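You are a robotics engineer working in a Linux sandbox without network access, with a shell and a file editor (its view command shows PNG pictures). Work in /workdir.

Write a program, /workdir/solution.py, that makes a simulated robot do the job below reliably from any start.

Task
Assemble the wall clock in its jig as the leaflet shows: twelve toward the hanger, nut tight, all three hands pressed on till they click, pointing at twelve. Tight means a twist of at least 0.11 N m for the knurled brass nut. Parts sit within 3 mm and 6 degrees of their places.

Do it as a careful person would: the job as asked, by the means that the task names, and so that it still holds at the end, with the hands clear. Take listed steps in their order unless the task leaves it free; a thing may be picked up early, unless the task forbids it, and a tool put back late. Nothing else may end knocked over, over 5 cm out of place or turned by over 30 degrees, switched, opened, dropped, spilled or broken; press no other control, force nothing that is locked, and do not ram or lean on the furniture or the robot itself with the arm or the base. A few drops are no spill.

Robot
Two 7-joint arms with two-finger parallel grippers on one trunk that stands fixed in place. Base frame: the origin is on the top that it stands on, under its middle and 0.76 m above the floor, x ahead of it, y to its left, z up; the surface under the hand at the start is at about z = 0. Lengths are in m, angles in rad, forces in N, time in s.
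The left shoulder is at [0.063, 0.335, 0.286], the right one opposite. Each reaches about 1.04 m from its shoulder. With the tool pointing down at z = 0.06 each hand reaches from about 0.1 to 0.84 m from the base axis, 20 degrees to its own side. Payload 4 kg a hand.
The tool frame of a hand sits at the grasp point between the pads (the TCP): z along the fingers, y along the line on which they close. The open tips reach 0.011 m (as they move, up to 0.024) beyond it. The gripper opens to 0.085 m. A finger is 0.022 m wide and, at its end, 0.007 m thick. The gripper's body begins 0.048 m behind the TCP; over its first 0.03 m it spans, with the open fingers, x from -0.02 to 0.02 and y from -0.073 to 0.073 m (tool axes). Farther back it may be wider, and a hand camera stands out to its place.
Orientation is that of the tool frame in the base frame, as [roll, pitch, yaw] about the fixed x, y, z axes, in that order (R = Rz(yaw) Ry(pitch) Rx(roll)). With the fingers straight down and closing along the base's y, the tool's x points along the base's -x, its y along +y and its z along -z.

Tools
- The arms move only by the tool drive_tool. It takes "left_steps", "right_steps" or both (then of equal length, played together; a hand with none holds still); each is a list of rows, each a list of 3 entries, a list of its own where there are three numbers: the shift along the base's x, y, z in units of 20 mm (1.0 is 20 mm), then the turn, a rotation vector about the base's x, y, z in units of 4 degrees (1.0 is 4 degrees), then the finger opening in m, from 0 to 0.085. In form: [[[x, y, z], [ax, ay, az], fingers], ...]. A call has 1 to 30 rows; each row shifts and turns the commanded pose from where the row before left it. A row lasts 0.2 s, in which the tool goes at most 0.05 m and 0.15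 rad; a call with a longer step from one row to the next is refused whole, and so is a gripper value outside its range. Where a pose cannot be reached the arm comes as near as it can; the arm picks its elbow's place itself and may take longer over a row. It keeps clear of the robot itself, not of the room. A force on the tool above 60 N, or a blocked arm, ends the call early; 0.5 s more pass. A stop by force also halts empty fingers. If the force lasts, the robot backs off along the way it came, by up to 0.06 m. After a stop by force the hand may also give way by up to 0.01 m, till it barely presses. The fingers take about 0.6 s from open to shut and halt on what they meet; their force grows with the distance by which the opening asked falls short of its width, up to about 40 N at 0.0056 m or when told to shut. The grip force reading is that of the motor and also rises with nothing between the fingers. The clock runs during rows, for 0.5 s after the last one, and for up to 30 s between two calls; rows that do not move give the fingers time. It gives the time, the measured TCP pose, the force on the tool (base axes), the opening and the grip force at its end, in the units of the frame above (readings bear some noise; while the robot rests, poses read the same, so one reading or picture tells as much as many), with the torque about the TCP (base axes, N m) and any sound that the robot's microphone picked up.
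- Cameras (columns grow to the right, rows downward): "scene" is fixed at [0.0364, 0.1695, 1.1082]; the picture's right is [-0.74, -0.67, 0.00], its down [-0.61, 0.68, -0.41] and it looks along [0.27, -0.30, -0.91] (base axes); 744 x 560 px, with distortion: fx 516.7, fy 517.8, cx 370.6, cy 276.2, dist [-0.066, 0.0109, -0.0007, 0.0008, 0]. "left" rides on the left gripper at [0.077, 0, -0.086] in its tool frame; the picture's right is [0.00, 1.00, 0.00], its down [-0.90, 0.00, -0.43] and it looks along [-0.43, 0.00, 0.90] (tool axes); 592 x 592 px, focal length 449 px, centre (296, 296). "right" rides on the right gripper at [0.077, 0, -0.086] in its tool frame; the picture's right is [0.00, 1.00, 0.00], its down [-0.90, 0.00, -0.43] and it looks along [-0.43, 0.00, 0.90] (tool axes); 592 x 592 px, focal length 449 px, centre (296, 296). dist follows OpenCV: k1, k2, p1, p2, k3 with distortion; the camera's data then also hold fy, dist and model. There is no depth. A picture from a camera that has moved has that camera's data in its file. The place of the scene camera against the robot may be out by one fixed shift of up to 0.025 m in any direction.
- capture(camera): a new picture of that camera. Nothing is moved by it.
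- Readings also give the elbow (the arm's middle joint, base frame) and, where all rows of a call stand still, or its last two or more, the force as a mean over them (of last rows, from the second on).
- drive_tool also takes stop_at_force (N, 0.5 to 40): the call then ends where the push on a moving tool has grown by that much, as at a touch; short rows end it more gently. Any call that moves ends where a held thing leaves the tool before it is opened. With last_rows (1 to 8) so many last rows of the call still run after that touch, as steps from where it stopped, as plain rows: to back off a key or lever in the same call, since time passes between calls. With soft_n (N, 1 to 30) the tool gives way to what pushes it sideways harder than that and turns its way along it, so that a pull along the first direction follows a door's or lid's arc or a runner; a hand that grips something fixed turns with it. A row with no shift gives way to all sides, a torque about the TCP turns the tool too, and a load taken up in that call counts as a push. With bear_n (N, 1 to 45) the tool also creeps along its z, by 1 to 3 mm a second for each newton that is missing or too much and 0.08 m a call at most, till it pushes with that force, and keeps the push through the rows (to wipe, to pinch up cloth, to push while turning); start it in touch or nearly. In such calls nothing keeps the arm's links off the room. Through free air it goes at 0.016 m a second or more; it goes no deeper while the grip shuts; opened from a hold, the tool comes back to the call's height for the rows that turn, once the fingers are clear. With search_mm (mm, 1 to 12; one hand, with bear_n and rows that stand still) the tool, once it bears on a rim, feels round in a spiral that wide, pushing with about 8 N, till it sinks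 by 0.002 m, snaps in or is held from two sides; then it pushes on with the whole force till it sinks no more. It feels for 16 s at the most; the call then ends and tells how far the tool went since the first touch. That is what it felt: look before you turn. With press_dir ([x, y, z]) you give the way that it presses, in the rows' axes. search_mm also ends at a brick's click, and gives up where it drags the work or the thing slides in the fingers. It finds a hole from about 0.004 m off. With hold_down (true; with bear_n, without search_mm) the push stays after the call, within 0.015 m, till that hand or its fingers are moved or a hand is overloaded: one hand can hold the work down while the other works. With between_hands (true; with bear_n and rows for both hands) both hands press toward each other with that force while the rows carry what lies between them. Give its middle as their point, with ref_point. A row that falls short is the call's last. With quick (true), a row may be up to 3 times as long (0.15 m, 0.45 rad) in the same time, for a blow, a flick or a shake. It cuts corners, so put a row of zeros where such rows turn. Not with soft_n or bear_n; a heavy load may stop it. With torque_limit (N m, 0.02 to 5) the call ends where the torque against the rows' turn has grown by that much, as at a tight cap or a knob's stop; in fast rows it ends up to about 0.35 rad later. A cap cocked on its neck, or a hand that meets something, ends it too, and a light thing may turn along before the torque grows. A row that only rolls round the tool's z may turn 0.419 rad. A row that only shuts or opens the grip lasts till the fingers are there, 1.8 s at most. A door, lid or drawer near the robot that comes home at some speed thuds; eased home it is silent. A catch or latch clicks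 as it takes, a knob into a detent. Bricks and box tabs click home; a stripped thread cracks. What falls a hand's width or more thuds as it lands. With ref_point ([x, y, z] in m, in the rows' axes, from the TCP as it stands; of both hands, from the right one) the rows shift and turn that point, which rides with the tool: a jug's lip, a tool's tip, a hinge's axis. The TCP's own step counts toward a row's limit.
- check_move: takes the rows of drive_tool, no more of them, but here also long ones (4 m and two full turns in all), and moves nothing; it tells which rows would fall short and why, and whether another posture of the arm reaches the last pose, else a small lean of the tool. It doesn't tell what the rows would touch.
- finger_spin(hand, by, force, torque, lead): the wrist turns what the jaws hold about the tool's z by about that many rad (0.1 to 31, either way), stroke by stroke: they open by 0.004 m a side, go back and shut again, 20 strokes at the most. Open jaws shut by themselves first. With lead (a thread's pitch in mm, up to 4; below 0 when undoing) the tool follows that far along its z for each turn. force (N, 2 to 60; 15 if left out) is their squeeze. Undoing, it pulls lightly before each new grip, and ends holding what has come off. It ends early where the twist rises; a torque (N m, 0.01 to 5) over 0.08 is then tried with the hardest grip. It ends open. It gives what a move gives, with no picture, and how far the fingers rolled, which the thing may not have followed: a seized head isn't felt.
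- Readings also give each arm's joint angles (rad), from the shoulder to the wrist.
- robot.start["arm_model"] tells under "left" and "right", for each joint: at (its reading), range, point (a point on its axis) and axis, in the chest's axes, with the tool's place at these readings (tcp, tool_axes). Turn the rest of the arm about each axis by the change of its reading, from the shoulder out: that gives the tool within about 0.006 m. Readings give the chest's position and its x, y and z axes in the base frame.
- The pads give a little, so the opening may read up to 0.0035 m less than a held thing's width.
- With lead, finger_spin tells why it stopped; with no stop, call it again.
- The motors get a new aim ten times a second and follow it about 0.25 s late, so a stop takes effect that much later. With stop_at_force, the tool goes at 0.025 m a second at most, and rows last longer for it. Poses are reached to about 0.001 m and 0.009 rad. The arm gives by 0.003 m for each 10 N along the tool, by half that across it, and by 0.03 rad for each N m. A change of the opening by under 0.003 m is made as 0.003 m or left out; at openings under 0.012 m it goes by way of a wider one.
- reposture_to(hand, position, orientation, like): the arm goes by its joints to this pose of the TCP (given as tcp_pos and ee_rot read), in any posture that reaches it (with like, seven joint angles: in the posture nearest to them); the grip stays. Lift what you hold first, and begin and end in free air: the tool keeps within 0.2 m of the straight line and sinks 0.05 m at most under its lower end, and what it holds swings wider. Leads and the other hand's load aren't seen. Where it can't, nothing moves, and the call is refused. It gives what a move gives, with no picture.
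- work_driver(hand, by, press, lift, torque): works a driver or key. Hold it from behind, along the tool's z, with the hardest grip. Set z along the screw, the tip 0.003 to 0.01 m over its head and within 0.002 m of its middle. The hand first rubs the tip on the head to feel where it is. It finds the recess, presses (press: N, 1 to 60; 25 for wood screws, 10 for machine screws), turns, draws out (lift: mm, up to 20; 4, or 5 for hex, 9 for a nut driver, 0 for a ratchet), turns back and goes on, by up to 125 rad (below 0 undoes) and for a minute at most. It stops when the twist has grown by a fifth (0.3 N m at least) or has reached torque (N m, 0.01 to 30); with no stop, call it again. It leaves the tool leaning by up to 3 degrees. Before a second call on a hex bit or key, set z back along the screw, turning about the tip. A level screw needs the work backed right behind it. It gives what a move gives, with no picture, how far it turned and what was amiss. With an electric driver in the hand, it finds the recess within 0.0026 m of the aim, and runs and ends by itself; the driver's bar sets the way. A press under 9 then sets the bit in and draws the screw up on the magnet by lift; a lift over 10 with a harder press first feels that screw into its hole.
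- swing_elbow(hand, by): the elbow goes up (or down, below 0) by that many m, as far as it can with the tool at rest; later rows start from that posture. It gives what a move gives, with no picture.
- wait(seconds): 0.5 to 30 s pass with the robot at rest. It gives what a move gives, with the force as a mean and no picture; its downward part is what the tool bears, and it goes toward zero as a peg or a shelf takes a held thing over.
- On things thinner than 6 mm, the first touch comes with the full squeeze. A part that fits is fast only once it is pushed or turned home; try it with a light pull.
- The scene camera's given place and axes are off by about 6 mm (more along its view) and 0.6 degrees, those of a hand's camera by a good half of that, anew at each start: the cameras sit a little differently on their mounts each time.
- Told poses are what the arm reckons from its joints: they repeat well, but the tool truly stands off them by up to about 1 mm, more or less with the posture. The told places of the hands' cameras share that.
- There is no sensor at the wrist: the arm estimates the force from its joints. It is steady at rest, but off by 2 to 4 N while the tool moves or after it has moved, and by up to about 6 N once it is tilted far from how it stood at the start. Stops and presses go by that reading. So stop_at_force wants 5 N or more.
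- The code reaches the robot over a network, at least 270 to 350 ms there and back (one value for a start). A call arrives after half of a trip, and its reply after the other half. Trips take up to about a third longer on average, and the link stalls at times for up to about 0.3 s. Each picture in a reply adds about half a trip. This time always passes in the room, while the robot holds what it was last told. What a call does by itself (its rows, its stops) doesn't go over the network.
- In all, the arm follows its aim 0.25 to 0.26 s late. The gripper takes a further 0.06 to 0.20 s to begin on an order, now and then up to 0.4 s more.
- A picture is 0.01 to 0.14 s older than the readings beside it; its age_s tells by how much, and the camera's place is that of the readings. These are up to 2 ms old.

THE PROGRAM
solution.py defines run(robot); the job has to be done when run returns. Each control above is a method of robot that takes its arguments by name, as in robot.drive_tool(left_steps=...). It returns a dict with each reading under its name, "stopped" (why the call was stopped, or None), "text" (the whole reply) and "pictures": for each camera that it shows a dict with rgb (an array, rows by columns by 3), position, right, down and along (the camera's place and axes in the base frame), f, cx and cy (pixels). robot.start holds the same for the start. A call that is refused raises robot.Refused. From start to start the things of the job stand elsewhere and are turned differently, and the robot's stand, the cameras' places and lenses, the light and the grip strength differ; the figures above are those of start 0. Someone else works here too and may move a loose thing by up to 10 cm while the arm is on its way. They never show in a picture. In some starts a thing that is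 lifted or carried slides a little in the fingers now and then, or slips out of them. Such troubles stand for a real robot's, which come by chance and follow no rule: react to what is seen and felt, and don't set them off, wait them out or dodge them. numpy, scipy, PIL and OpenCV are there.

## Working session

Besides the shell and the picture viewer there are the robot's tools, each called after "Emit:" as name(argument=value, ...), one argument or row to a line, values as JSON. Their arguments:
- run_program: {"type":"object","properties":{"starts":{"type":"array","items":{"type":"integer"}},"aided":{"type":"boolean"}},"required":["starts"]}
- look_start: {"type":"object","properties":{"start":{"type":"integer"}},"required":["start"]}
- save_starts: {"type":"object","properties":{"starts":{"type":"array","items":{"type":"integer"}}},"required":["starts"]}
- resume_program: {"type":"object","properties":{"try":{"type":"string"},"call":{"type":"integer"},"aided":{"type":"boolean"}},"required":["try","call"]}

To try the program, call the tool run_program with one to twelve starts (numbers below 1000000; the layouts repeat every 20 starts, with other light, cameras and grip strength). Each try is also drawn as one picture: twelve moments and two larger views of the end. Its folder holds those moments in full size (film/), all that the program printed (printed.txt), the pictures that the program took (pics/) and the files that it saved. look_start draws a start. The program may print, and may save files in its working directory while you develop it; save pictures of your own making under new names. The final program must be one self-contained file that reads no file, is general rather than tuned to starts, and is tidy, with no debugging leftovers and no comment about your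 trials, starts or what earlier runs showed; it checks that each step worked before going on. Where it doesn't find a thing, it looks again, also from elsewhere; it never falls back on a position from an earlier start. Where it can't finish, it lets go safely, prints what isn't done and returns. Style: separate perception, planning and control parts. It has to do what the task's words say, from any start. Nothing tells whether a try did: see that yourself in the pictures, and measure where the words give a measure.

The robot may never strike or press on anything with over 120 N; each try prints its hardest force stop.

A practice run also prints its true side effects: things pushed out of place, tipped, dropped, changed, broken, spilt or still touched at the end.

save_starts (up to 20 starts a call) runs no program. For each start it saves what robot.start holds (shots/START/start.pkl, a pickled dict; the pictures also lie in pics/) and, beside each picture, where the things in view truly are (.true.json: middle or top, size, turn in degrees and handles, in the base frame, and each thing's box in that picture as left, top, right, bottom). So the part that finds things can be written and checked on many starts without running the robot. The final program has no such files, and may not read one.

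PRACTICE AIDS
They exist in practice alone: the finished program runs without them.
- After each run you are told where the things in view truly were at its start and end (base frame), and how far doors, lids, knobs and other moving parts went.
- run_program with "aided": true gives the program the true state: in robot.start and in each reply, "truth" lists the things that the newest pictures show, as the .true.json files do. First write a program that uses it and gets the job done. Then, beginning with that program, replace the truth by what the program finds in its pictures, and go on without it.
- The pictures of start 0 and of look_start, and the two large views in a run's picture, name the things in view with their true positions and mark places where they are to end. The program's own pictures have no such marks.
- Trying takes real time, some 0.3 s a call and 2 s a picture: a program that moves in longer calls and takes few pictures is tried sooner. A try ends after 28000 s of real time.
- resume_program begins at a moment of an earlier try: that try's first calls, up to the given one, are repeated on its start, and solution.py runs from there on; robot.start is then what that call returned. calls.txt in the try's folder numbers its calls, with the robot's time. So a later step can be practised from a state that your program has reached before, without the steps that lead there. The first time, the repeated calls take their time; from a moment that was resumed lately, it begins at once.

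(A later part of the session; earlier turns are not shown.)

Emit:
run_program(
  starts=[0],
  aided=true,
)

```text
start 0: the program ran to its end; ended at 189 s after 144 calls; force stops 0; side effects: none; picture: runs/006_start0/film.png
truly, at the start (base frame, m): rubber gasket middle [0.357, -0.055, 0.054], turned -90.0 degrees; berry clock dial middle [0.305, 0.28, 0.057], turned -55.0 degrees; steel washer middle [0.357, -0.12, 0.053], turned -90.0 degrees; knurled brass nut middle [0.357, -0.182, 0.054], turned -90.0 degrees; hour hand middle [0.26, -0.055, 0.057], turned -90.0 degrees; minute hand middle [0.271, -0.119, 0.057], turned -90.0 degrees; second hand middle [0.271, -0.182, 0.058], turned -90.0 degrees; drying box plug middle [0.42, -0.498, 0.16], turned 180.0 degrees; leaflet middle [0.63, -0.165, 0.373], turned -90.0 degrees; drying box knob middle [0.494, -0.304, 0.08], turned to -35.0 degrees (shut -35.0, open 35.0); drying box door middle [0.501, -0.126, 0.127], turned to 0.0 degrees (shut 0.0, open 110.0); drying box cord middle [0.471, -0.44, 0.031]; clock movement middle [0.318, 0.08, 0.066], turned -90.0 degrees; press screw middle [0.72, 0.269, 0.203], turned to 0.0 degrees (shut 0.0, open 1620.0); clock work board middle [0.305, 0.08, 0.03], turned -90.0 degrees; press ram middle [0.72, 0.25, 0.101], slid to 0.0 (shut 0.0, open 0.036)
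truly, at the end (base frame, m): rubber gasket middle [0.357, -0.055, 0.054], turned -90.0 degrees; berry clock dial middle [0.305, 0.28, 0.057], turned -55.0 degrees; steel washer middle [0.357, -0.12, 0.053], turned -90.0 degrees; knurled brass nut middle [0.357, -0.182, 0.054], turned -90.0 degrees; hour hand middle [0.261, -0.055, 0.057], turned -90.0 degrees; minute hand middle [0.271, -0.119, 0.057], turned -90.0 degrees; second hand middle [0.272, -0.182, 0.058], turned -90.0 degrees; clock movement middle [0.318, 0.08, 0.066], turned -90.0 degrees; clock work board middle [0.305, 0.08, 0.03], turned -90.0 degrees; drying box door middle [0.501, -0.126, 0.127], turned to 0.0 degrees (shut 0.0, open 110.0); leaflet middle [0.63, -0.165, 0.373], turned -90.0 degrees; drying box knob middle [0.494, -0.304, 0.08], turned to -35.0 degrees (shut -35.0, open 35.0); bead bowl middle [0.55, 0.44, 0.023], turned -90.0 degrees; press ram middle [0.72, 0.25, 0.101], slid to 0.0 (shut 0.0, open 0.036)
truly, parts that move: drying box knob turns from -35 (shut) to 35 (open) degrees: -35 at the start, -35 to -35 on the way, -35 at the end; drying box door turns from 0 (shut) to 110 (open) degrees: 0 at the start, 0 to 0 on the way, 0 at the end; press screw turns from 0 (shut) to 1620 (open) degrees: 0 at the start, 0 to 0 on the way, 0 at the end; press ram slides from 0 (shut) to 36 (open) mm: 0 at the start, 0 to 0 on the way, 0 at the end; press plate slides from 0 (shut) to 14 (open) mm: -0 at the start, -0 to -0 on the way, -0 at the end
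0619] rot [3.14, 0.0, 3.14] F [-1.2, 1.5, 12.2] T [0.13, -0.21, -0.03] w 0.0403 gf 1.8 stop None {}
above left t 177.5 p [0.245, 0.0005, 0.0723] rot [-3.141, -0.004, 3.142] F [-0.7, 0.4, -0.6] T [-0.08, -0.05, 0.0] w 0.04 gf 0.0 stop None {}
guard left t 179.1 p [0.2448, 0.0001, 0.0622] rot [3.14, -0.004, 3.14] F [0.1, 0.5, 0.8] T [-0.11, 0.11, -0.05] w 0.04 gf 0.0 stop stopped in row 4 (left hand): the force on the tool changed by as much as was asked; the commanded pose now lies on the row's line, as far along as the tool got {}
clock: 179.1
left_tcp_pos: [0.2448, 0.0001, 0.0622]
left_ee_rot: [3.14, -0.004, 3.14]
left_force: [0.1, 0.5, 0.8]
left_torque: [-0.11, 0.11, -0.05]
left_width: 0.04
left_finger_force: 0.0
left_joint angles: [0.944, 0.564, -0.152, 2.058, 0.155, 0.534, 1.936]
left_elbow: [0.1959, 0.152, 0.6421]
right_tcp_pos: [0.4201, -0.3, 0.6198]
right_ee_rot: [3.138, 0.693, 3.136]
right_force: [0.6, -1.3, 0.0]
right_torque: [0.25, 0.0, 0.37]
right_width: 0.0853
right_finger_force: 0.1
right_joint angles: [-1.3, -0.41, -0.586, 1.255, -0.639, 1.606, -2.691]
right_elbow: [0.008, -0.167, 0.67]
left joints allow a turn about the tool's z of: [2.094, -5.411]
chest position: [-0.0002, 0.0, 0.2858]
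chest axes: [[1.0, 0.0, 0.0], [0.0, 1.0, 0.0], [0.0, 0.0, 1.0]]
stopped in row 4 (left hand): the force on the tool changed by as much as was asked; the commanded pose now lies on the row's line, as far along as the tool got
 left t 180.7 p [0.2454, 0.0003, 0.1504] rot [-3.14, -0.002, 3.142] F [-0.5, 0.0, -0.1] T [0.02, 0.1, -0.07] w 0.04 gf 0.1 stop None {}
[0.885, 0.382, -0.222, 1.963, 0.112, 0.806, 1.974] [0.1631, 0.2132, 0.6772]
 left t 182.7 p [0.3576, -0.1827, 0.0992] rot [3.135, 0.005, -3.141] F [0.4, 0.4, 0.0] T [0.02, 0.17, -0.1] w 0.04 gf 0.0 stop None {}
[0.963, 0.869, -0.169, 1.211, 0.155, 1.077, 1.993] [0.2479, 0.0699, 0.5578]
 left t 184.6 p [0.2422, -0.0546, 0.1011] rot [-3.136, 0.002, 3.142] F [0.5, 0.1, -0.6] T [0.24, 0.09, -0.02] w 0.04 gf 0.1 stop None {}
[1.0, 0.552, -0.176, 1.874, 0.14, 0.721, 1.885] [0.183, 0.148, 0.6448]
 left t 186.2 p [0.2429, -0.1823, 0.0991] rot [3.138, -0.002, -3.14] F [1.5, 0.5, -0.1] T [-0.23, 0.26, 0.15] w 0.04 gf 0.1 stop None {}
[1.136, 0.768, -0.157, 1.428, 0.133, 0.96, 1.813] [0.1882, 0.0679, 0.589]
 left t 188.5 p [0.3054, 0.0806, 0.1303] rot [-3.138, -0.004, -3.142] F [-0.8, -0.1, -1.0] T [0.27, 0.07, 0.27] w 0.04 gf 0.0 stop None {}
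[0.614, 0.37, -0.22, 2.077, 0.113, 0.705, 2.236] [0.1859, 0.248, 0.6788]
```

```bash
cd /workdir; cut -c1-230 runs/006_start0/printed.txt
```

```text
[0.144, -0.1401, 0.652] [-2.033, -0.501, -1.126, 1.403, -0.485, 1.925, -2.361]
clock: 3.4
left_tcp_pos: [0.4576, 0.0527, 0.3783]
left_ee_rot: [3.138, 0.002, 3.138]
left_force: [-0.4, 0.4, 0.2]
left_torque: [-0.05, -0.06, 0.01]
left_width: 0.0853
left_finger_force: 0.2
left_joint angles: [0.576, 0.421, -0.058, 1.094, 0.028, 1.628, 2.519]
left_elbow: [0.207, 0.241, 0.67]
right_tcp_pos: [0.3602, -0.3438, 0.45]
right_ee_rot: [3.141, 0.0, -3.14]
right_force: [0.0, -1.6, -1.0]
right_torque: [0.12, 0.09, 0.03]
right_width: 0.0853
right_finger_force: 0.1
right_joint angles: [-1.796, -0.197, -1.398, 1.398, -0.197, 1.773, -2.78]
right_elbow: [0.0688, -0.2422, 0.6966]
right hand out of reach, approached as far as the arm can: row 1
chest position: [-0.0002, 0.0, 0.2858]
chest axes: [[1.0, 0.0, 0.0], [0.0, 1.0, 0.0], [0.0, 0.0, 1.0]]
 right t 5.4 p [0.4194, -0.3001, 0.6202] rot [3.14, 0.693, 3.136] F [0.0, -0.7, -0.7] T [0.18, -0.14, 0.29] w 0.0853 gf 0.0 stop None {}
[0.008, -0.167, 0.67] [-1.3, -0.412, -0.585, 1.253, -0.639, 1.607, -2.69]
clock: 8.2
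left_tcp_pos: [0.2992, 0.0794, 0.2998]
left_ee_rot: [-3.14, -0.002, 3.14]
left_force: [-0.4, 0.9, 1.7]
left_torque: [-0.22, -0.22, 0.01]
left_width: 0.0853
left_finger_force: 0.1
left_joint angles: [0.665, 0.117, -0.154, 1.761, 0.016, 1.265, 2.321]
left_elbow: [0.1012, 0.305, 0.7041]
right_tcp_pos: [0.4199, -0.2999, 0.6201]
right_ee_rot: [3.138, 0.693, 3.136]
right_force: [0.8, -0.9, -0.4]
right_torque: [0.21, -0.03, 0.32]
right_width: 0.0853
right_finger_force: 0.1
right_joint angles: [-1.3, -0.41, -0.586, 1.255, -0.639, 1.607, -2.69]
right_elbow: [0.008, -0.167, 0.67]
chest position: [-0.0002, 0.0, 0.2858]
chest axes: [[1.0, 0.0, 0.0], [0.0, 1.0, 0.0], [0.0, 0.0, 1.0]]
[0.661, 0.346, -0.162, 2.063, 0.084, 0.74, 2.267]
[0.3056 0.0811 0.1402]
d [0.2 0.  0. ] cmd [0.2 0.  0. ] meas [ 0.3 -0.2  0.5] err [ 0.1 -0.2  0.5] rot [-0.03 -0.11 -0.09] t 10.8
d [0.2 0.  0. ] cmd [0.4 0.  0. ] meas [ 0.3 -0.2  0.4] err [-0.1 -0.2  0.4] rot [-0.03 -0.11 -0.09] t 11.9
d [0.2 0.  0. ] cmd [0.6 0.  0. ] meas [ 0.3 -0.2  0.4] err [-0.3 -0.2  0.4] rot [-0.03 -0.11 -0.09] t 12.9
d [0.2 0.  0. ] cmd [0.8 0.  0. ] meas [ 0.3 -0.2  0.4] err [-0.5 -0.2  0.4] rot [-0.03 -0.11 -0.09] t 14.0
d [0.2 0.  0. ] cmd [1. 0. 0.] meas [ 1.1 -0.3  0.2] err [ 0.1 -0.3  0.2] rot [-0.03  0.   -0.09] t 15.2
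d [0.2 0.  0. ] cmd [1.2 0.  0. ] meas [ 1.  -0.4  0.5] err [-0.2 -0.4  0.5] rot [-0.03 -0.11 -0.09] t 16.2
d [0.2 0.  0. ] cmd [1.4 0.  0. ] meas [ 1.  -0.4  0.5] err [-0.4 -0.4  0.5] rot [-0.03 -0.11 -0.09] t 17.3
d [0.2 0.  0. ] cmd [1.6 0.  0. ] meas [ 1.  -0.4  0.5] err [-0.6 -0.4  0.5] rot [-0.03 -0.11 -0.09] t 18.3
d [0.2 0.  0. ] cmd [1.8 0.  0. ] meas [ 2.6 -0.3  0.4] err [ 0.8 -0.3  0.4] rot [-0.03 -0.11 -0.09] t 19.4
d [0.2 0.  0. ] cmd [2. 0. 0.] meas [ 2.5 -0.4  0.4] err [ 0.5 -0.4  0.4] rot [-0.03 -0.11 -0.09] t 20.4
d [0.2 0.  0. ] cmd [2.2 0.  0. ] meas [ 2.5 -0.4  0.4] err [ 0.3 -0.4  0.4] rot [-0.03 -0.11 -0.09] t 21.5
d [0.2 0.  0. ] cmd [2.4 0.  0. ] meas [ 2.5 -0.4  0.4] err [ 0.1 -0.4  0.4] rot [-0.03 -0.11 -0.09] t 22.5
d [0.2 0.  0. ] cmd [2.6 0.  0. ] meas [ 2.5 -0.4  0.4] err [-0.1 -0.4  0.4] rot [-0.03 -0.11 -0.09] t 23.6
d [0.2 0.  0. ] cmd [2.8 0.  0. ] meas [ 2.5 -0.4  0.4] err [-0.3 -0.4  0.4] rot [-0.03 -0.11 -0.09] t 24.6
d [-0.2  0.   0. ] cmd [2.6 0.  0. ] meas [ 2.5 -0.4  0.4] err [-0.1 -0.4  0.4] rot [-0.03 -0.11 -0.09] t 25.6
d [-0.2  0.   0. ] cmd [2.4 0.  0. ] meas [ 2.5 -0.4  0.4] err [ 0.1 -0.4  0.4] rot [-0.03 -0.11 -0.09] t 26.7
d [-0.2  0.   0. ] cmd [2.2 0.  0. ] meas [ 2.5 -0.4  0.4] err [ 0.3 -0.4  0.4] rot [-0.03 -0.11 -0.09] t 27.7
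d [-0.2  0.   0. ] cmd [2. 0. 0.] meas [ 2.5 -0.4  0.4] err [ 0.5 -0.4  0.4] rot [-0.03 -0.11 -0.09] t 28.7
d [-0.2  0.   0. ] cmd [1.8 0.  0. ] meas [ 2.5 -0.4  0.4] err [ 0.7 -0.4  0.4] rot [-0.03 -0.11 -0.09] t 29.8
d [-0.2  0.   0. ] cmd [1.6 0.  0. ] meas [ 2.5 -0.4  0.4] err [ 0.9 -0.4  0.4] rot [-0.03 -0.11 -0.09] t 30.8
d [-0.2  0.   0. ] cmd [1.4 0.  0. ] meas [ 1.7 -0.2  0.3] err [ 0.3 -0.2  0.3] rot [-0.03 -0.11 -0.09] t 31.8
d [-0.2  0.   0. ] cmd [1.2 0.  0. ] meas [ 1.7 -0.1  0.1] err [ 0.5 -0.1  0.1] rot [-0.03 -0.11 -0.09] t 32.9
d [-0.2  0.   0. ] cmd [1. 0. 0.] meas [ 1.7 -0.1  0.1] err [ 0.7 -0.1  0.1] rot [-0.03 -0.11 -0.09] t 33.9
d [-0.2  0.   0. ] cmd [0.8 0.  0. ] meas [ 0.7 -0.8  0.1] err [-0.1 -0.8  0.1] rot [-0.03 -0.11 -0.09] t 34.9
d [-0.2  0.   0. ] cmd [0.6 0.  0. ] meas [ 0.8 -0.7  0.1] err [ 0.2 -0.7  0.1] rot [-0.03 -0.11 -0.09] t 36.0
d [-0.2  0.   0. ] cmd [0.4 0.  0. ] meas [0.2 0.  0.2] err [-0.2  0.   0.2] rot [-0.03 -0.11 -0.09] t 37.0
d [-0.2  0.   0. ] cmd [0.2 0.  0. ] meas [0.2 0.  0.2] err [0.  0.  0.2] rot [-0.03 -0.11 -0.09] t 38.1
d [-0.2  0.   0. ] cmd [0. 0. 0.] meas [0.2 0.  0.2] err [0.2 0.  0.2] rot [-0.03 -0.11 -0.09] t 39.2
d [0. 0. 0.] cmd [0. 0. 0.] meas [0.2 0.  0.2] err [0.2 0.  0.2] rot [-0.03 -0.11 -0.09] t 40.2
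d [0. 0. 0.] cmd [0. 0. 0.] meas [0.2 0.  0.2] err [0.2 0.  0.2] rot [-0.03 -0.11 -0.09] t 41.3
d [0. 0. 0.] cmd [0. 0. 0.] meas [0.2 0.  0.2] err [0.2 0.  0.2] rot [-0.03 -0.11 -0.09] t 42.3
d [ 1.64 -2.76 -5.51] cmd [ 1.64 -2.76 -5.51] meas [ 1.7 -3.5 -5.3] err [ 0.06 -0.74  0.21] rot [-0.03 -0.11 -0.09] t 43.4
d [-7.45  6.52 10.46] cmd [-5.8   3.76  4.95] meas [-6.2  3.6  4.9] err [-0.4  -0.16 -0.05] rot [-0.03 -0.11 -0.09] t 44.4
d [ 7.08 -1.01 -4.43] cmd [1.28 2.75 0.52] meas [1.3 2.9 0.6] err [0.02 0.15 0.08] rot [ 0.09 -0.   -0.09] t 45.5
d [ 3.94  1.04 -6.49] cmd [ 5.22  3.79 -5.97] meas [ 5.8  3.5 -5.8] err [ 0.58 -0.29  0.17] rot [-0.03  0.   -0.09] t 46.5
d [-0.93 -9.39  8.72] cmd [ 4.29 -5.6   2.76] meas [ 4.  -6.2  2.9] err [-0.29 -0.6   0.14] rot [ 0.09 -0.11 -0.09] t 47.5
d [-8.18  9.96 -2.26] cmd [-3.89  4.36  0.5 ] meas [-3.6  4.   0.4] err [ 0.29 -0.36 -0.1 ] rot [-0.03 -0.11 -0.09] t 48.6
d [ 1.49 -5.29 -6.16] cmd [-2.4  -0.93 -5.66] meas [-2.8 -1.4 -5.5] err [-0.4  -0.47  0.16] rot [ 0.09 -0.   -0.09] t 49.6
d [-2.11  2.98  7.43] cmd [-4.51  2.05  1.77] meas [-4.3  1.8  1.7] err [ 0.21 -0.25 -0.07] rot [-0.03 -0.11 -0.09] t 50.7
d [ 5.89 -3.44  4.2 ] cmd [ 1.38 -1.4   5.97] meas [ 1.3 -1.   6. ] err [-0.08  0.4   0.03] rot [-0.03  0.   -0.09] t 51.7
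d [ 4.39  3.62 -4.16] cmd [5.77 2.23 1.81] meas [5.3 2.4 1.6] err [-0.47  0.17 -0.21] rot [ 0.09 -0.   -0.09] t 52.7
d [-3.51 -3.56 -6.18] cmd [ 2.26 -1.33 -4.38] meas [ 2.3 -1.4 -4.3] err [ 0.04 -0.07  0.08] rot [ 0.09 -0.11 -0.21] t 53.8
d [0.4  1.64 2.1 ] cmd [ 2.66  0.3  -2.28] meas [ 2.3 -0.2 -2. ] err [-0.36 -0.5   0.28] rot [-0.03  0.   -0.09] t 54.8
d [-2.83  4.37  7.49] cmd [-0.17  4.67  5.21] meas [-0.3  4.6  5. ] err [-0.13 -0.07 -0.21] rot [-0.03 -0.11 -0.09] t 55.9
d [-1.54 -3.82 -7.35] cmd [-1.71  0.86 -2.14] meas [-1.6  0.5 -2.3] err [ 0.11 -0.36 -0.16] rot [ 0.09 -0.11 -0.21] t 56.9
d [ 2.84 -2.8   0.84] cmd [ 1.13 -1.95 -1.3 ] meas [ 0.9 -2.  -1.9] err [-0.23 -0.05 -0.6 ] rot [ 0.09 -0.   -0.09] t 57.9
d [ 3.55 -1.33  2.78] cmd [ 4.68 -3.27  1.48] meas [ 4.6 -4.   2.4] err [-0.08 -0.73  0.92] rot [-0.03 -0.11 -0.09] t 59.0
d [-9.68  7.27  1.97] cmd [-4.99  3.99  3.45] meas [-4.6  3.6  3.7] err [ 0.39 -0.39  0.25] rot [-0.03 -0.11 -0.09] t 60.0
d [ 1.86  0.53 -8.74] cmd [-3.13  4.52 -5.3 ] meas [-3.3  4.4 -4.9] err [-0.17 -0.12  0.4 ] rot [ 0.09 -0.   -0.09] t 61.1
d [ 1.16 -8.71  4.7 ] cmd [-1.97 -4.2  -0.6 ] meas [-2.2 -3.9 -0.3] err [-0.23  0.3   0.3 ] rot [ 0.09 -0.11 -0.09] t 62.1
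d [ 5.52  0.96 -4.78] cmd [ 3.56 -3.23 -5.38] meas [ 3.5 -3.6 -5.2] err [-0.06 -0.37  0.18] rot [-0.03  0.   -0.09] t 63.1
d [-4.7  -0.39  0.46] cmd [-1.15 -3.62 -4.91] meas [-0.4 -3.7 -5. ] err [ 0.75 -0.08 -0.09] rot [-0.03 -0.11 -0.09] t 64.2
d [2.11 1.2  6.97] cmd [ 0.96 -2.42  2.06] meas [ 1.  -2.4  2.6] err [0.04 0.02 0.54] rot [-0.03 -0.11 -0.09] t 65.2
d [-4.57  7.72 -3.68] cmd [-3.61  5.31 -1.62] meas [-3.2  5.1 -1.8] err [ 0.41 -0.21 -0.18] rot [-0.03 -0.11 -0.09] t 66.3
d [-1.13 -3.76  6.74] cmd [-4.73  1.55  5.13] meas [-4.5  1.1  5. ] err [ 0.23 -0.45 -0.13] rot [-0.03 -0.11 -0.09] t 67.3
d [ 4.02  3.91 -5.13] cmd [-0.72  5.46 -0.  ] meas [-0.6  5.8  0.1] err [0.12 0.34 0.1 ] rot [-0.03  0.   -0.09] t 68.4
d [-0.18 -4.01  5.94] cmd [-0.9   1.44  5.94] meas [-1.   0.9  6.1] err [-0.1  -0.54  0.16] rot [-0.03 -0.11 -0.09] t 70.4
d [ 6.28 -1.92 -2.85] cmd [ 5.39 -0.48  3.09] meas [ 5.3 -0.7  3.1] err [-0.09 -0.22  0.01] rot [-0.03 -0.11 -0.09] t 72.5
d [-5.42  0.83  0.34] cmd [-0.03  0.35  3.43] meas [-0.6  0.1  3.9] err [-0.57 -0.25  0.47] rot [-0.03 -0.11 -0.09] t 74.6
d [-0.99  2.46 -0.9 ] cmd [-1.02  2.81  2.53] meas [-1.2  2.6  2.5] err [-0.18 -0.21 -0.03] rot [-0.03 -0.11 -0.09] t 76.7
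d [ 6.21 -7.43  0.21] cmd [ 5.18 -4.62  2.75] meas [ 5.4 -4.6  3. ] err [0.22 0.02 0.25] rot [-0.03 -0.11 -0.09] t 78.7
d [-0.06 10.24 -8.57] cmd [ 5.13  5.62 -5.82] meas [ 4.7  5.  -5.5] err [-0.43 -0.62  0.32] rot [-0.03 -0.11 -0.09] t 80.7
d [-0.77  0.16 11.31] cmd [4.36 5.77 5.49] meas [4.7 6.1 5.8] err [0.34 0.33 0.31] rot [-0.03 -0.11 -0.09] t 82.7
d [-8.58 -0.1  -0.81] cmd [-4.21  5.67  4.68] meas [-3.9  5.6  5.5] err [ 0.31 -0.07  0.82] rot [-0.03 -0.11 -0.09] t 84.8
d [ 8.08 -5.91 -7.89] cmd [ 3.87 -0.24 -3.21] meas [ 3.8 -0.6 -2.9] err [-0.07 -0.36  0.31] rot [-0.03 -0.11 -0.09] t 86.8
d [-0.25  5.32  0.41] cmd [ 3.62  5.08 -2.81] meas [ 3.9  5.4 -2. ] err [0.28 0.32 0.81] rot [-0.03 -0.11 -0.09] t 88.9
d [0. 0. 0.] cmd [ 3.62  5.08 -2.81] meas [ 3.8  5.4 -2.1] err [0.18 0.32 0.71] rot [-0.03 -0.11  0.23] t 89.9
d [0. 0. 0.] cmd [ 3.62  5.08 -2.81] meas [ 3.8  5.4 -2.1] err [0.18 0.32 0.71] rot [-0.03 -0.11  0.08] t 91.0
d [0. 0. 0.] cmd [ 3.62  5.08 -2.81] meas [ 3.8  5.4 -2.1] err [0.18 0.32 0.71] rot [-0.03 -0.11 -0.07] t 92.0
d [0. 0. 0.] cmd [ 3.62  5.08 -2.81] meas [ 3.8  5.4 -2.1] err [0.18 0.32 0.71] rot [-0.03 -0.11 -0.22] t 93.0
d [0. 0. 0.] cmd [ 3.62  5.08 -2.81] meas [ 3.8  5.4 -2.2] err [0.18 0.32 0.61] rot [ 0.02 -0.11  0.14] t 94.1
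d [0. 0. 0.] cmd [ 3.62  5.08 -2.81] meas [ 3.8  5.4 -2.1] err [0.18 0.32 0.71] rot [ 0.02 -0.11 -0.01] t 95.1
d [0. 0. 0.] cmd [ 3.62  5.08 -2.81] meas [ 3.8  5.4 -2.1] err [0.18 0.32 0.71] rot [ 0.02 -0.11 -0.16] t 96.2
d [0. 0. 0.] cmd [ 3.62  5.08 -2.81] meas [ 3.8  5.4 -2.2] err [0.18 0.32 0.61] rot [ 0.03 -0.06  0.21] t 97.2
d [0. 0. 0.] cmd [ 3.62  5.08 -2.81] meas [ 3.8  5.4 -2.2] err [0.18 0.32 0.61] rot [ 0.03 -0.06  0.36] t 98.3
d [0. 0. 0.] cmd [ 3.62  5.08 -2.81] meas [ 3.9  5.4 -2.2] err [0.28 0.32 0.61] rot [ 0.02 -0.11  0.05] t 99.3
d [0. 0. 0.] cmd [ 3.62  5.08 -2.81] meas [ 3.8  5.4 -2.2] err [0.18 0.32 0.61] rot [ 0.02 -0.11  0.2 ] t 100.4
d [0. 0. 0.] cmd [ 3.62  5.08 -2.81] meas [ 3.9  5.4 -2.2] err [0.28 0.32 0.61] rot [ 0.02 -0.11  0.35] t 101.4
d [0. 0. 0.] cmd [ 3.62  5.08 -2.81] meas [ 3.9  5.4 -2.2] err [0.28 0.32 0.61] rot [ 0.02 -0.11 -0.07] t 102.6
d [0. 0. 0.] cmd [ 3.62  5.08 -2.81] meas [ 3.8  5.3 -2.3] err [0.18 0.22 0.51] rot [0.02 0.   0.08] t 103.6
d [0. 0. 0.] cmd [ 3.62  5.08 -2.81] meas [ 3.8  5.4 -2.2] err [0.18 0.32 0.61] rot [ 0.02 -0.11  0.23] t 104.7
d [0. 0. 0.] cmd [ 3.62  5.08 -2.81] meas [ 3.8  5.4 -2.2] err [0.18 0.32 0.61] rot [0.02 0.   0.38] t 105.7
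d [0. 0. 5.] cmd [3.62 5.08 2.19] meas [3.8 5.  2.9] err [ 0.18 -0.08  0.71] rot [-0.03 -0.11 -0.09] t 106.8
d [ 0.  0. -5.] cmd [ 3.62  5.08 -2.81] meas [ 4.   4.8 -2.6] err [ 0.38 -0.28  0.21] rot [-0.03 -0.11 -0.09] t 107.8
d [0. 0. 5.] cmd [3.62 5.08 2.19] meas [4.  5.1 3.1] err [0.38 0.02 0.91] rot [-0.03 -0.11 -0.09] t 108.8
d [ 0.  0. -5.] cmd [ 3.62  5.08 -2.81] meas [ 4.   4.8 -2.8] err [ 0.38 -0.28  0.01] rot [-0.03  0.   -0.09] t 109.9
d [0. 0. 5.] cmd [3.62 5.08 2.19] meas [3.6 5.2 2.3] err [-0.02  0.12  0.11] rot [-0.03 -0.11 -0.09] t 110.9
d [ 0.  0. -5.] cmd [ 3.62  5.08 -2.81] meas [ 3.7  4.9 -3. ] err [ 0.08 -0.18 -0.19] rot [-0.03  0.   -0.09] t 112.0
above left t 115.0 p [0.2456, 0.0005, 0.0692] rot [-3.141, 0.0, -3.136] F [-0.5, -0.2, 0.5] T [0.41, 0.0, -0.07] w 0.0 gf 32.4 stop None {}
t left t 116.5 p [0.2456, 0.0005, 0.0681] rot [-3.141, 0.0, -3.136] F [-0.8, -0.8, -0.2] T [0.43, -0.05, -0.11] w 0.0 gf 32.5 stop None {}
t left t 117.9 p [0.2456, 0.0006, 0.0672] rot [-3.141, 0.0, -3.136] F [-0.3, -0.1, 0.9] T [0.25, -0.04, -0.06] w 0.0 gf 32.2 stop None {}
t left t 119.4 p [0.2456, 0.0005, 0.0663] rot [-3.141, 0.0, -3.136] F [0.0, -0.4, 0.0] T [0.32, -0.01, -0.17] w 0.0 gf 32.0 stop None {}
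t left t 120.8 p [0.2459, 0.0004, 0.0654] rot [-3.141, 0.0, -3.136] F [0.1, -1.3, -0.9] T [0.43, 0.0, -0.17] w 0.0 gf 32.1 stop None {}
t left t 122.2 p [0.2458, 0.0006, 0.0641] rot [-3.141, 0.0, -3.136] F [0.0, -0.7, -0.8] T [0.31, -0.04, -0.17] w 0.0 gf 32.0 stop None {}
t left t 123.7 p [0.2458, 0.0002, 0.0633] rot [-3.141, 0.0, -3.136] F [0.6, -0.4, -0.2] T [0.23, 0.02, -0.19] w 0.0 gf 32.2 stop None {}
t left t 125.1 p [0.2458, 0.0002, 0.0633] rot [-3.141, 0.0, -3.136] F [0.2, 0.0, 1.9] T [0.26, 0.01, -0.19] w 0.0 gf 29.8 stop None {}
t left t 126.6 p [0.2458, 0.0002, 0.0633] rot [-3.141, 0.0, -3.136] F [-0.1, 0.7, 4.2] T [0.26, 0.02, -0.18] w 0.0 gf 29.3 stop None {}
t left t 128.0 p [0.2458, 0.0002, 0.0633] rot [-3.141, 0.0, -3.136] F [-0.4, 1.2, 6.7] T [0.28, 0.01, -0.18] w 0.0 gf 30.2 stop None {}
t left t 129.4 p [0.2458, 0.0002, 0.0633] rot [-3.141, 0.002, -3.136] F [-0.6, 1.7, 9.1] T [0.3, 0.04, -0.19] w 0.0 gf 29.7 stop None {}
t left t 130.9 p [0.2458, 0.0002, 0.0632] rot [-3.141, 0.002, -3.136] F [-1.0, 2.2, 11.3] T [0.3, 0.02, -0.19] w 0.0 gf 30.1 stop None {}
t left t 132.3 p [0.2458, 0.0002, 0.0632] rot [-3.141, 0.002, -3.136] F [-1.3, 2.8, 13.8] T [0.31, 0.04, -0.2] w 0.0 gf 30.6 stop None {}
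above left t 133.8 p [0.2448, 0.0001, 0.0721] rot [-3.142, 0.0, 3.138] F [-0.5, 0.4, -1.5] T [0.18, -0.01, -0.06] w 0.0 gf 32.1 stop None {}
guard left t 135.3 p [0.2449, -0.0003, 0.0635] rot [-3.142, 0.0, 3.138] F [-0.2, 0.3, 1.0] T [0.12, -0.07, 0.14] w 0.0 gf 29.7 stop stopped in row 4 (left hand): the force on the tool changed by as much as was asked; the commanded
above left t 138.2 p [0.2444, 0.0004, 0.0686] rot [3.142, -0.01, -3.137] F [0.2, -0.5, -0.6] T [-0.05, 0.1, 0.16] w 0.02 gf 0.1 stop None {}
t left t 139.7 p [0.2447, -0.0003, 0.0673] rot [-3.14, -0.01, -3.137] F [0.1, 1.2, -1.3] T [-0.23, 0.12, 0.14] w 0.02 gf 0.1 stop None {}
t left t 141.1 p [0.2446, -0.0001, 0.0664] rot [-3.14, -0.01, -3.137] F [-0.3, 0.8, -0.4] T [-0.12, 0.05, 0.16] w 0.02 gf 0.0 stop None {}
t left t 142.6 p [0.2447, 0.0002, 0.0654] rot [-3.14, -0.01, -3.137] F [-1.5, 0.2, -0.8] T [-0.01, -0.1, 0.07] w 0.02 gf 0.0 stop None {}
t left t 144.0 p [0.2445, 0.0, 0.0642] rot [-3.14, -0.01, -3.137] F [-0.4, -0.8, 0.2] T [0.13, 0.07, 0.06] w 0.02 gf 0.1 stop None {}
t left t 145.4 p [0.2447, -0.0004, 0.0638] rot [-3.14, -0.01, -3.137] F [0.4, -1.2, 2.1] T [0.17, 0.16, 0.02] w 0.02 gf 0.0 stop None {}
t left t 146.9 p [0.2447, -0.0004, 0.0637] rot [3.142, -0.01, -3.137] F [0.0, -0.9, 3.5] T [0.18, 0.14, 0.02] w 0.02 gf 0.1 stop None {}
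t left t 148.3 p [0.2447, -0.0005, 0.0637] rot [3.142, -0.009, -3.137] F [-0.1, -0.5, 5.9] T [0.22, 0.15, 0.03] w 0.02 gf 0.1 stop None {}
t left t 149.8 p [0.2446, -0.0007, 0.0637] rot [3.141, -0.003, -3.135] F [-0.1, -0.4, 7.1] T [0.17, 0.04, 0.02] w 0.02 gf 0.1 stop None {}
t left t 151.2 p [0.2446, -0.0007, 0.0637] rot [3.141, -0.003, -3.135] F [-1.5, 1.0, 10.1] T [0.2, 0.02, 0.04] w 0.02 gf 0.0 stop None {}
t left t 152.7 p [0.2446, -0.0008, 0.0637] rot [3.141, -0.003, -3.135] F [-1.8, 1.4, 12.5] T [0.23, 0.04, 0.03] w 0.02 gf 0.5 stop None {}
above left t 154.1 p [0.2447, 0.0009, 0.0721] rot [-3.141, -0.004, 3.14] F [0.8, -0.2, -1.5] T [-0.01, 0.3, -0.07] w 0.02 gf 0.1 stop None {}
guard left t 155.7 p [0.245, 0.0003, 0.0638] rot [3.14, -0.004, 3.14] F [-0.4, 1.4, -0.2] T [-0.25, 0.19, 0.13] w 0.02 gf 0.0 stop stopped in row 4 (left hand): the force on the tool changed by as much as was asked; the commanded 
above left t 158.6 p [0.2441, 0.0009, 0.0684] rot [-3.142, -0.003, 3.14] F [0.5, -0.7, -0.2] T [0.12, 0.06, -0.02] w 0.04 gf 0.0 stop None {}
t left t 160.0 p [0.245, -0.0001, 0.0672] rot [-3.142, -0.003, 3.14] F [0.6, -0.8, 0.0] T [0.13, 0.09, 0.01] w 0.04 gf 0.0 stop None {}
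t left t 161.5 p [0.245, -0.0, 0.066] rot [-3.142, -0.003, 3.14] F [0.1, -0.2, 0.7] T [0.0, 0.04, -0.03] w 0.04 gf 0.0 stop None {}
t left t 162.9 p [0.245, -0.0002, 0.0653] rot [-3.142, -0.003, 3.14] F [-0.3, -0.8, 0.8] T [0.11, -0.06, 0.05] w 0.04 gf 0.1 stop None {}
t left t 164.4 p [0.2451, -0.0, 0.0642] rot [-3.142, -0.003, 3.14] F [0.3, 1.2, 0.8] T [-0.15, -0.03, 0.03] w 0.04 gf 0.1 stop None {}
t left t 165.8 p [0.245, -0.0004, 0.0633] rot [-3.142, -0.003, 3.14] F [1.0, 0.1, 1.4] T [0.01, 0.08, -0.01] w 0.04 gf 0.0 stop None {}
t left t 167.2 p [0.2445, 0.0006, 0.0622] rot [-3.142, -0.003, 3.14] F [-0.3, 0.7, -0.4] T [-0.09, -0.2, -0.02] w 0.04 gf 0.0 stop None {}
t left t 168.7 p [0.2447, 0.0003, 0.062] rot [-3.142, -0.002, 3.14] F [0.1, -0.7, 2.1] T [0.04, -0.2, -0.03] w 0.04 gf 0.1 stop None {}
t left t 170.1 p [0.2447, 0.0003, 0.062] rot [3.14, -0.002, 3.14] F [0.0, -0.4, 2.7] T [0.03, -0.21, -0.04] w 0.04 gf 0.0 stop None {}
t left t 171.5 p [0.2447, 0.0003, 0.062] rot [3.14, -0.002, 3.14] F [-0.3, 0.1, 4.9] T [0.04, -0.21, -0.04] w 0.04 gf 0.6 stop None {}
t left t 173.0 p [0.2446, 0.0002, 0.0619] rot [3.14, -0.002, 3.14] F [-0.7, 0.6, 7.4] T [0.06, -0.23, -0.03] w 0.04 gf 0.6 stop None {}
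t left t 174.6 p [0.2446, 0.0002, 0.0619] rot [3.14, 0.0, 3.14] F [-0.9, 1.0, 9.8] T [0.1, -0.21, -0.03] w 0.04 gf 0.7 stop None {}
t left t 176.0 p [0.2446, 0.0001, 0.0619] rot [3.14, 0.0, 3.14] F [-1.2, 1.5, 12.2] T [0.13, -0.21, -0.03] w 0.0403 gf 1.8 stop None {}
above left t 177.5 p [0.245, 0.0005, 0.0723] rot [-3.141, -0.004, 3.142] F [-0.7, 0.4, -0.6] T [-0.08, -0.05, 0.0] w 0.04 gf 0.0 stop None {}
guard left t 179.1 p [0.2448, 0.0001, 0.0622] rot [3.14, -0.004, 3.14] F [0.1, 0.5, 0.8] T [-0.11, 0.11, -0.05] w 0.04 gf 0.0 stop stopped in row 4 (left hand): the force on the tool changed by as much as was asked; the commanded 
clock: 179.1
left_tcp_pos: [0.2448, 0.0001, 0.0622]
left_ee_rot: [3.14, -0.004, 3.14]
left_force: [0.1, 0.5, 0.8]
left_torque: [-0.11, 0.11, -0.05]
left_width: 0.04
left_finger_force: 0.0
left_joint angles: [0.944, 0.564, -0.152, 2.058, 0.155, 0.534, 1.936]
left_elbow: [0.1959, 0.152, 0.6421]
right_tcp_pos: [0.4201, -0.3, 0.6198]
right_ee_rot: [3.138, 0.693, 3.136]
right_force: [0.6, -1.3, 0.0]
right_torque: [0.25, 0.0, 0.37]
right_width: 0.0853
right_finger_force: 0.1
right_joint angles: [-1.3, -0.41, -0.586, 1.255, -0.639, 1.606, -2.691]
right_elbow: [0.008, -0.167, 0.67]
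left joints allow a turn about the tool's z of: [2.094, -5.411]
chest position: [-0.0002, 0.0, 0.2858]
chest axes: [[1.0, 0.0, 0.0], [0.0, 1.0, 0.0], [0.0, 0.0, 1.0]]
stopped in row 4 (left hand): the force on the tool changed by as much as was asked; the commanded pose now lies on the row's line, as far along as the tool got
 left t 180.7 p [0.2454, 0.0003, 0.1504] rot [-3.14, -0.002, 3.142] F [-0.5, 0.0, -0.1] T [0.02, 0.1, -0.07] w 0.04 gf 0.1 stop None {}
[0.885, 0.382, -0.222, 1.963, 0.112, 0.806, 1.974] [0.1631, 0.2132, 0.6772]
 left t 182.7 p [0.3576, -0.1827, 0.0992] rot [3.135, 0.005, -3.141] F [0.4, 0.4, 0.0] T [0.02, 0.17, -0.1] w 0.04 gf 0.0 stop None {}
[0.963, 0.869, -0.169, 1.211, 0.155, 1.077, 1.993] [0.2479, 0.0699, 0.5578]
 left t 184.6 p [0.2422, -0.0546, 0.1011] rot [-3.136, 0.002, 3.142] F [0.5, 0.1, -0.6] T [0.24, 0.09, -0.02] w 0.04 gf 0.1 stop None {}
[1.0, 0.552, -0.176, 1.874, 0.14, 0.721, 1.885] [0.183, 0.148, 0.6448]
 left t 186.2 p [0.2429, -0.1823, 0.0991] rot [3.138, -0.002, -3.14] F [1.5, 0.5, -0.1] T [-0.23, 0.26, 0.15] w 0.04 gf 0.1 stop None {}
[1.136, 0.768, -0.157, 1.428, 0.133, 0.96, 1.813] [0.1882, 0.0679, 0.589]
 left t 188.5 p [0.3054, 0.0806, 0.1303] rot [-3.138, -0.004, -3.142] F [-0.8, -0.1, -1.0] T [0.27, 0.07, 0.27] w 0.04 gf 0.0 stop None {}
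[0.614, 0.37, -0.22, 2.077, 0.113, 0.705, 2.236] [0.1859, 0.248, 0.6788]
```

```bash
cd /workdir; cat > dev/base2.py <<'EOF'
import numpy as np, cv2, pickle, time
from scipy.spatial.transform import Rotation as Rot
np.set_printoptions(suppress=True,linewidth=200,precision=4)
DOWN = np.diag([-1.0, 1.0, -1.0])
def rz(a): return Rot.from_rotvec([0,0,a]).as_matrix()
def ry(a): return Rot.from_rotvec([0,a,0]).as_matrix()
def rx(a): return Rot.from_rotvec([a,0,0]).as_matrix()
def tip(w): return 0.0104+np.sqrt(0.0575**2-(0.037-(0.085-w)/2)**2)-0.044
class Arm:
    def __init__(s, robot, side):
        s.robot=robot; s.side=side; s.r=robot.start; s.w=min(0.085,robot.start[side+'_width']); s.reset()
    def reset(s): s.cp=s.p; s.cR=s.R; s.n=1
    @property
    def p(s): return np.array(s.r[s.side+'_tcp_pos'])
    @property
    def R(s): return Rot.from_euler('xyz', s.r[s.side+'_ee_rot']).as_matrix()
    @property
    def F(s): return np.array(s.r[s.side+'_force'])
    def log(s, tag=''):
        r=s.r; k=s.side
        extra=[l for l in r['text'].split('\n') if not l.startswith(('left_','right_','chest','clock','left joints','right joints','stopped'))]
        print(tag, 't',r['clock'], 'p',r[k+'_tcp_pos'],'rot',np.round(np.degrees(Rot.from_matrix(s.R@DOWN.T).as_rotvec()),1),'F',r[k+'_force'],'T',r[k+'_torque'],'w',r[k+'_width'],'gf',r[k+'_finger_force'],'stop',r['stopped'], extra)
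    def call(s,name,**kw):
        s.r=getattr(s.robot,name)(**kw); s.reset(); return s.r
    def drive(s, rows, **kw):
        s.r=s.robot.drive_tool(**{s.side+'_steps':rows}, **kw); s.w=rows[-1][2]
        for a,b,c in rows:
            s.cp=s.cp+np.array(a)*0.02; s.cR=Rot.from_rotvec(np.radians(4)*np.array(b)).as_matrix()@s.cR
        if s.r['stopped'] or any(k in kw for k in ('bear_n','soft_n')) or 'out of reach' in s.r['text']: s.reset()
        elif np.linalg.norm(np.sum([r[0] for r in rows],0))>0.06 and np.linalg.norm(s.F)<5:
            s.n=min(s.n+1,8); s.cp=s.cp+(s.p-s.cp)/s.n
            s.cR=Rot.from_rotvec(Rot.from_matrix(s.R@s.cR.T).as_rotvec()/s.n).as_matrix()@s.cR
        return s.r
    def move(s, p=None, R=None, w=None, step=0.04, turn=0.13, hold=0, **kw):
        p=s.cp if p is None else np.array(p); R=s.cR if R is None else R; w=s.w if w is None else w
        d=p-s.cp; rv=Rot.from_matrix(R@s.cR.T).as_rotvec()
        n=max(1,int(np.ceil(np.linalg.norm(d)/step)),int(np.ceil(np.linalg.norm(rv)/turn)))
        rows=[[(d/n/0.02).tolist(),(np.degrees(rv)/n/4).tolist(),w]]*n+[[[0,0,0],[0,0,0],w]]*hold
        while rows:
            s.drive(rows[:30],**kw); rows=rows[30:]
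            if s.r['stopped']: break
        return s.r
    def grip(s,w): return s.drive([[[0,0,0],[0,0,0],w]]*2)
    def snap(s, name=None, cam=None):
        cam=cam or s.side
        r=s.robot.capture(camera=cam); pic=r['pictures'][cam]
        d=dict(pic=pic,p=s.p,R=s.R,truth=r.get('truth'),w=s.r[s.side+'_width'])
        if name:
            pickle.dump(d,open(name+'.pkl','wb')); cv2.imwrite(name+'.png',pic['rgb'][:,:,::-1])
        s.T=truth(r)
        return pic
def truth(r):
    t=r.get('truth')
    return {x['name']:x for x in t} if t else {}
def show(L,name):
    t=L.T.get(name)
    print('   TRUE',name, None if t is None else (t['centre'],t['yaw'],t['tilt'],t['foot_top_z']))
EOF
cat > dev/aid1.py <<'EOF'
def pick(L,name,xy,ztip,dia,yaw=0,open_by=0.012,squeeze=0.003):
    R=rz(yaw)@DOWN
    L.move([*L.cp[:2],max(L.cp[2],0.135)])
    L.move([*xy,0.135],R,w=dia+open_by)
    L.move([*xy,0.10],R); L.snap(name+'_0above')
    L.move([*xy,ztip+tip(dia)],R,step=0.01,stop_at_force=8); L.log(name+' down')
    L.grip(max(0,dia-squeeze)); L.log(name+' gripped'); L.snap(name+'_1grip')
    L.move(L.cp+[0,0,0.015],step=0.005); L.log(name+' lifted'); L.snap(name+'_2lift')
def run(robot):
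    T=truth(robot.start)
    L=Arm(robot,'left'); A=Arm(robot,'right')
    B=np.array(T['clock movement']['centre'])[:2]-[0.013,0]
    A.move([0.36,A.p[1],0.45],DOWN)
    A.move([0.42,-0.30,0.62],ry(-0.7)@DOWN)
    L.call('reposture_to',hand='left',position=[0.3,0.08,0.3],orientation=[np.pi,0,np.pi],like=[0.8,0.2,0,1.6,0,1.3,2.3])
    # gasket
    pick(L,'gasket',B+[0.052,-0.135],0.051,0.032); show(L,'rubber gasket')
    t=tip(0.032)
    L.move([*L.cp[:2],0.097+t]); L.move([*B,0.097+t]); L.snap('gasket_3over'); show(L,'rubber gasket')
    for z in [0.085,0.078,0.072,0.0565]:
        L.move([*B,z+t],step=0.004,stop_at_force=8); L.log('ins'); L.snap('gasket_4_%d'%(z*1000)); show(L,'rubber gasket')
    L.grip(0.042); L.move([*B,0.14]); L.snap('gasket_5done'); show(L,'rubber gasket')
    # dial
    a=np.radians(35); D=B+[0,0.2]; rr=0.072
    pick(L,'dial',D+rr*np.array([np.sin(a),-np.cos(a)]),0.055,0.006,yaw=a,open_by=0.018,squeeze=0.006); show(L,'berry clock dial')
    t=tip(0.006)
    L.move([*L.cp[:2],0.103+t]); L.snap('dial_2up'); show(L,'berry clock dial')
    P=B+[0,-rr]
    L.move([*P,0.103+t],DOWN,step=0.02); L.snap('dial_3over'); show(L,'berry clock dial')
    for z in [0.09,0.083,0.077,0.0635]:
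        L.move([*P,z+t],step=0.004,stop_at_force=8); L.log('ins'); L.snap('dial_4_%d'%(z*1000)); show(L,'berry clock dial')
    L.grip(0.022); L.move([*P,0.14]); L.snap('dial_5done'); show(L,'berry clock dial')
    # washer
    pick(L,'washer',B+[0.052,-0.2],0.051,0.022); show(L,'steel washer')
    t=tip(0.022)
    L.move([*L.cp[:2],0.097+t]); L.move([*B,0.097+t]); L.snap('washer_3over'); show(L,'steel washer')
    for z in [0.085,0.078,0.072,0.062]:
        L.move([*B,z+t],step=0.004,stop_at_force=8); L.log('ins'); L.snap('washer_4_%d'%(z*1000)); show(L,'steel washer')
    L.grip(0.032); L.move([*B,0.14]); L.snap('washer_5done'); show(L,'steel washer')
    # nut
    pick(L,'nut',B+[0.052,-0.262],0.0515,0.020); show(L,'knurled brass nut')
    t=tip(0.020)
    L.move([*L.cp[:2],0.099+t]); L.move([*B,0.099+t]); L.snap('nut_3over'); show(L,'knurled brass nut')
    for z in [0.087,0.080,0.066]:
        L.move([*B,z+t],step=0.004,stop_at_force=6); L.log('ins'); L.snap('nut_4_%d'%(z*1000)); show(L,'knurled brass nut')
    for i in range(2):
        L.call('finger_spin',hand='left',by=6.28,lead=1.25,torque=0.15); L.log('spin'); L.snap('nut_5spin%d'%i); show(L,'knurled brass nut'); show(L,'berry clock dial')
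EOF
cat dev/base2.py dev/aid1.py > solution.py
```

```text
(no output)
```

Emit:
run_program(
  starts=[1],
  aided=true,
)

```text
start 1: the program ran to its end; ended at 163 s after 95 calls; force stops 0; side effects: none; picture: runs/007_start1/film.png
truly, at the start (base frame, m): rubber gasket middle [0.357, -0.005, 0.054], turned -90.0 degrees; berry clock dial middle [0.305, 0.33, 0.057], turned -55.0 degrees; steel washer middle [0.357, -0.07, 0.053], turned -90.0 degrees; knurled brass nut middle [0.357, -0.132, 0.054], turned -90.0 degrees; hour hand middle [0.26, -0.005, 0.057], turned -90.0 degrees; minute hand middle [0.271, -0.069, 0.057], turned -90.0 degrees; second hand middle [0.271, -0.132, 0.058], turned -90.0 degrees; leaflet middle [0.63, -0.115, 0.373], turned -90.0 degrees; drying box door middle [0.501, -0.076, 0.127], turned to 0.0 degrees (shut 0.0, open 110.0); clock movement middle [0.318, 0.13, 0.066], turned -90.0 degrees; drying box plug middle [0.42, -0.448, 0.16], turned 180.0 degrees; drying box knob middle [0.494, -0.254, 0.08], turned to -35.0 degrees (shut -35.0, open 35.0); clock work board middle [0.305, 0.13, 0.03], turned -90.0 degrees; drying box cord middle [0.471, -0.39, 0.031]
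truly, at the end (base frame, m): berry clock dial middle [0.305, 0.131, 0.067], turned -91.0 degrees; steel washer middle [0.305, 0.131, 0.066], turned -90.0 degrees; knurled brass nut middle [0.305, 0.13, 0.075], turned -89.0 degrees; hour hand middle [0.26, -0.005, 0.057], turned -90.0 degrees; minute hand middle [0.271, -0.069, 0.057], turned -90.0 degrees; second hand middle [0.271, -0.132, 0.058], turned -90.0 degrees; clock movement middle [0.318, 0.13, 0.066], turned -91.0 degrees; clock work board middle [0.305, 0.13, 0.03], turned -90.0 degrees; drying box door middle [0.501, -0.076, 0.127], turned to 0.0 degrees (shut 0.0, open 110.0); mixing cup middle [0.432, 0.508, 0.035], turned -90.0 degrees; leaflet middle [0.63, -0.115, 0.373], turned -90.0 degrees; drying box knob middle [0.494, -0.254, 0.08], turned to -35.0 degrees (shut -35.0, open 35.0); bead bowl middle [0.55, 0.49, 0.023], turned -90.0 degrees; press ram middle [0.72, 0.3, 0.101], slid to 0.0 (shut 0.0, open 0.036); press plate middle [0.72, 0.3, 0.069], slid to -0.0 (shut 0.0, open 0.014)
truly, parts that move: drying box door turns from 0 (shut) to 110 (open) degrees: 0 at the start, 0 to 0 on the way, 0 at the end; drying box knob turns from -35 (shut) to 35 (open) degrees: -35 at the start, -35 to -35 on the way, -35 at the end; press ram slides from 0 (shut) to 36 (open) mm: 0 at the start, 0 to 0 on the way, 0 at the end; press plate slides from 0 (shut) to 14 (open) mm: -0 at the start, -0 to -0 on the way, -0 at the end; press screw turns from 0 (shut) to 1620 (open) degrees: 0 at the start, 0 to 0 on the way, 0 at the end
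.18, 0.08] w 0.0221 gf 17.5 stop None []
   TRUE steel washer ([0.306, 0.13, 0.075], -90.0, 1, [0.074, 0.076])
ins t 74.3 p [0.3052, 0.1295, 0.0896] rot [ 0.2  0.1 -0.2] F [-0.8, 1.1, 0.6] T [0.23, 0.16, 0.13] w 0.0221 gf 18.0 stop stopped in row 3 (left hand): the force on the tool changed by as much as was asked; the commanded pose now lies on the row's line, as far along as the tool got []
   TRUE steel washer ([0.306, 0.13, 0.069], -90.0, 1, [0.068, 0.07])
   TRUE steel washer ([0.306, 0.13, 0.066], -90.0, 0, [0.065, 0.067])
nut down t 84.3 p [0.3573, -0.1316, 0.0749] rot [-0.2  0.  -0. ] F [-1.1, 0.9, 0.0] T [0.03, 0.15, 0.14] w 0.0325 gf 0.2 stop None []
nut gripped t 86.1 p [0.3574, -0.1317, 0.0754] rot [-0.2  0.  -0. ] F [-1.1, 0.8, 0.1] T [0.02, 0.15, 0.14] w 0.0195 gf 18.0 stop None []
nut lifted t 88.0 p [0.3569, -0.1314, 0.0903] rot [-0.3  0.  -0. ] F [-0.8, 1.2, -0.2] T [-0.04, 0.09, -0.11] w 0.0195 gf 18.0 stop None []
   TRUE knurled brass nut ([0.357, -0.132, 0.069], -90.0, 1, [0.065, 0.073])
   TRUE knurled brass nut ([0.305, 0.13, 0.102], -90.0, 1, [0.098, 0.106])
ins t 93.9 p [0.3058, 0.13, 0.111] rot [-0.2 -0.1  0. ] F [-0.8, 1.0, -0.8] T [0.06, 0.09, 0.14] w 0.0195 gf 17.6 stop None []
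   TRUE knurled brass nut ([0.305, 0.13, 0.09], -90.0, 1, [0.086, 0.094])
ins t 95.6 p [0.3049, 0.1306, 0.1033] rot [-0.2 -0.   0. ] F [-1.4, 0.2, 0.2] T [-0.02, 0.04, 0.0] w 0.0195 gf 17.5 stop None []
   TRUE knurled brass nut ([0.305, 0.131, 0.083], -90.0, 1, [0.079, 0.087])
ins t 97.7 p [0.3051, 0.1303, 0.0974] rot [-0.2 -0.   0. ] F [-1.4, 1.2, 0.7] T [-0.13, 0.06, -0.08] w 0.0195 gf 17.9 stop stopped in row 4 (left hand): the force on the tool changed by as much as was asked; the commanded pose now lies on the row's line, as far along as the tool got []
   TRUE knurled brass nut ([0.305, 0.13, 0.077], -90.0, 0, [0.073, 0.081])
spin t 130.5 p [0.3057, 0.1302, 0.096] rot [-0.1 -0.   0.6] F [-1.2, 0.5, -0.6] T [0.04, -0.04, -0.04] w 0.0307 gf 0.2 stop None ['fingers rolled: 6.283', 'strokes: 4']
   TRUE knurled brass nut ([0.305, 0.13, 0.076], -89.0, 0, [0.072, 0.08])
   TRUE berry clock dial ([0.305, 0.131, 0.067], -91.0, 0, [0.06, 0.074])
spin t 162.8 p [0.3061, 0.1303, 0.0952] rot [0.  0.1 0.8] F [-1.0, 0.9, -0.3] T [-0.04, 0.05, -0.07] w 0.0307 gf 0.1 stop None ['fingers rolled: 6.283', 'strokes: 4']
   TRUE knurled brass nut ([0.305, 0.13, 0.075], -89.0, 0, [0.071, 0.079])
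   TRUE berry clock dial ([0.305, 0.131, 0.067], -91.0, 0, [0.06, 0.074])
```

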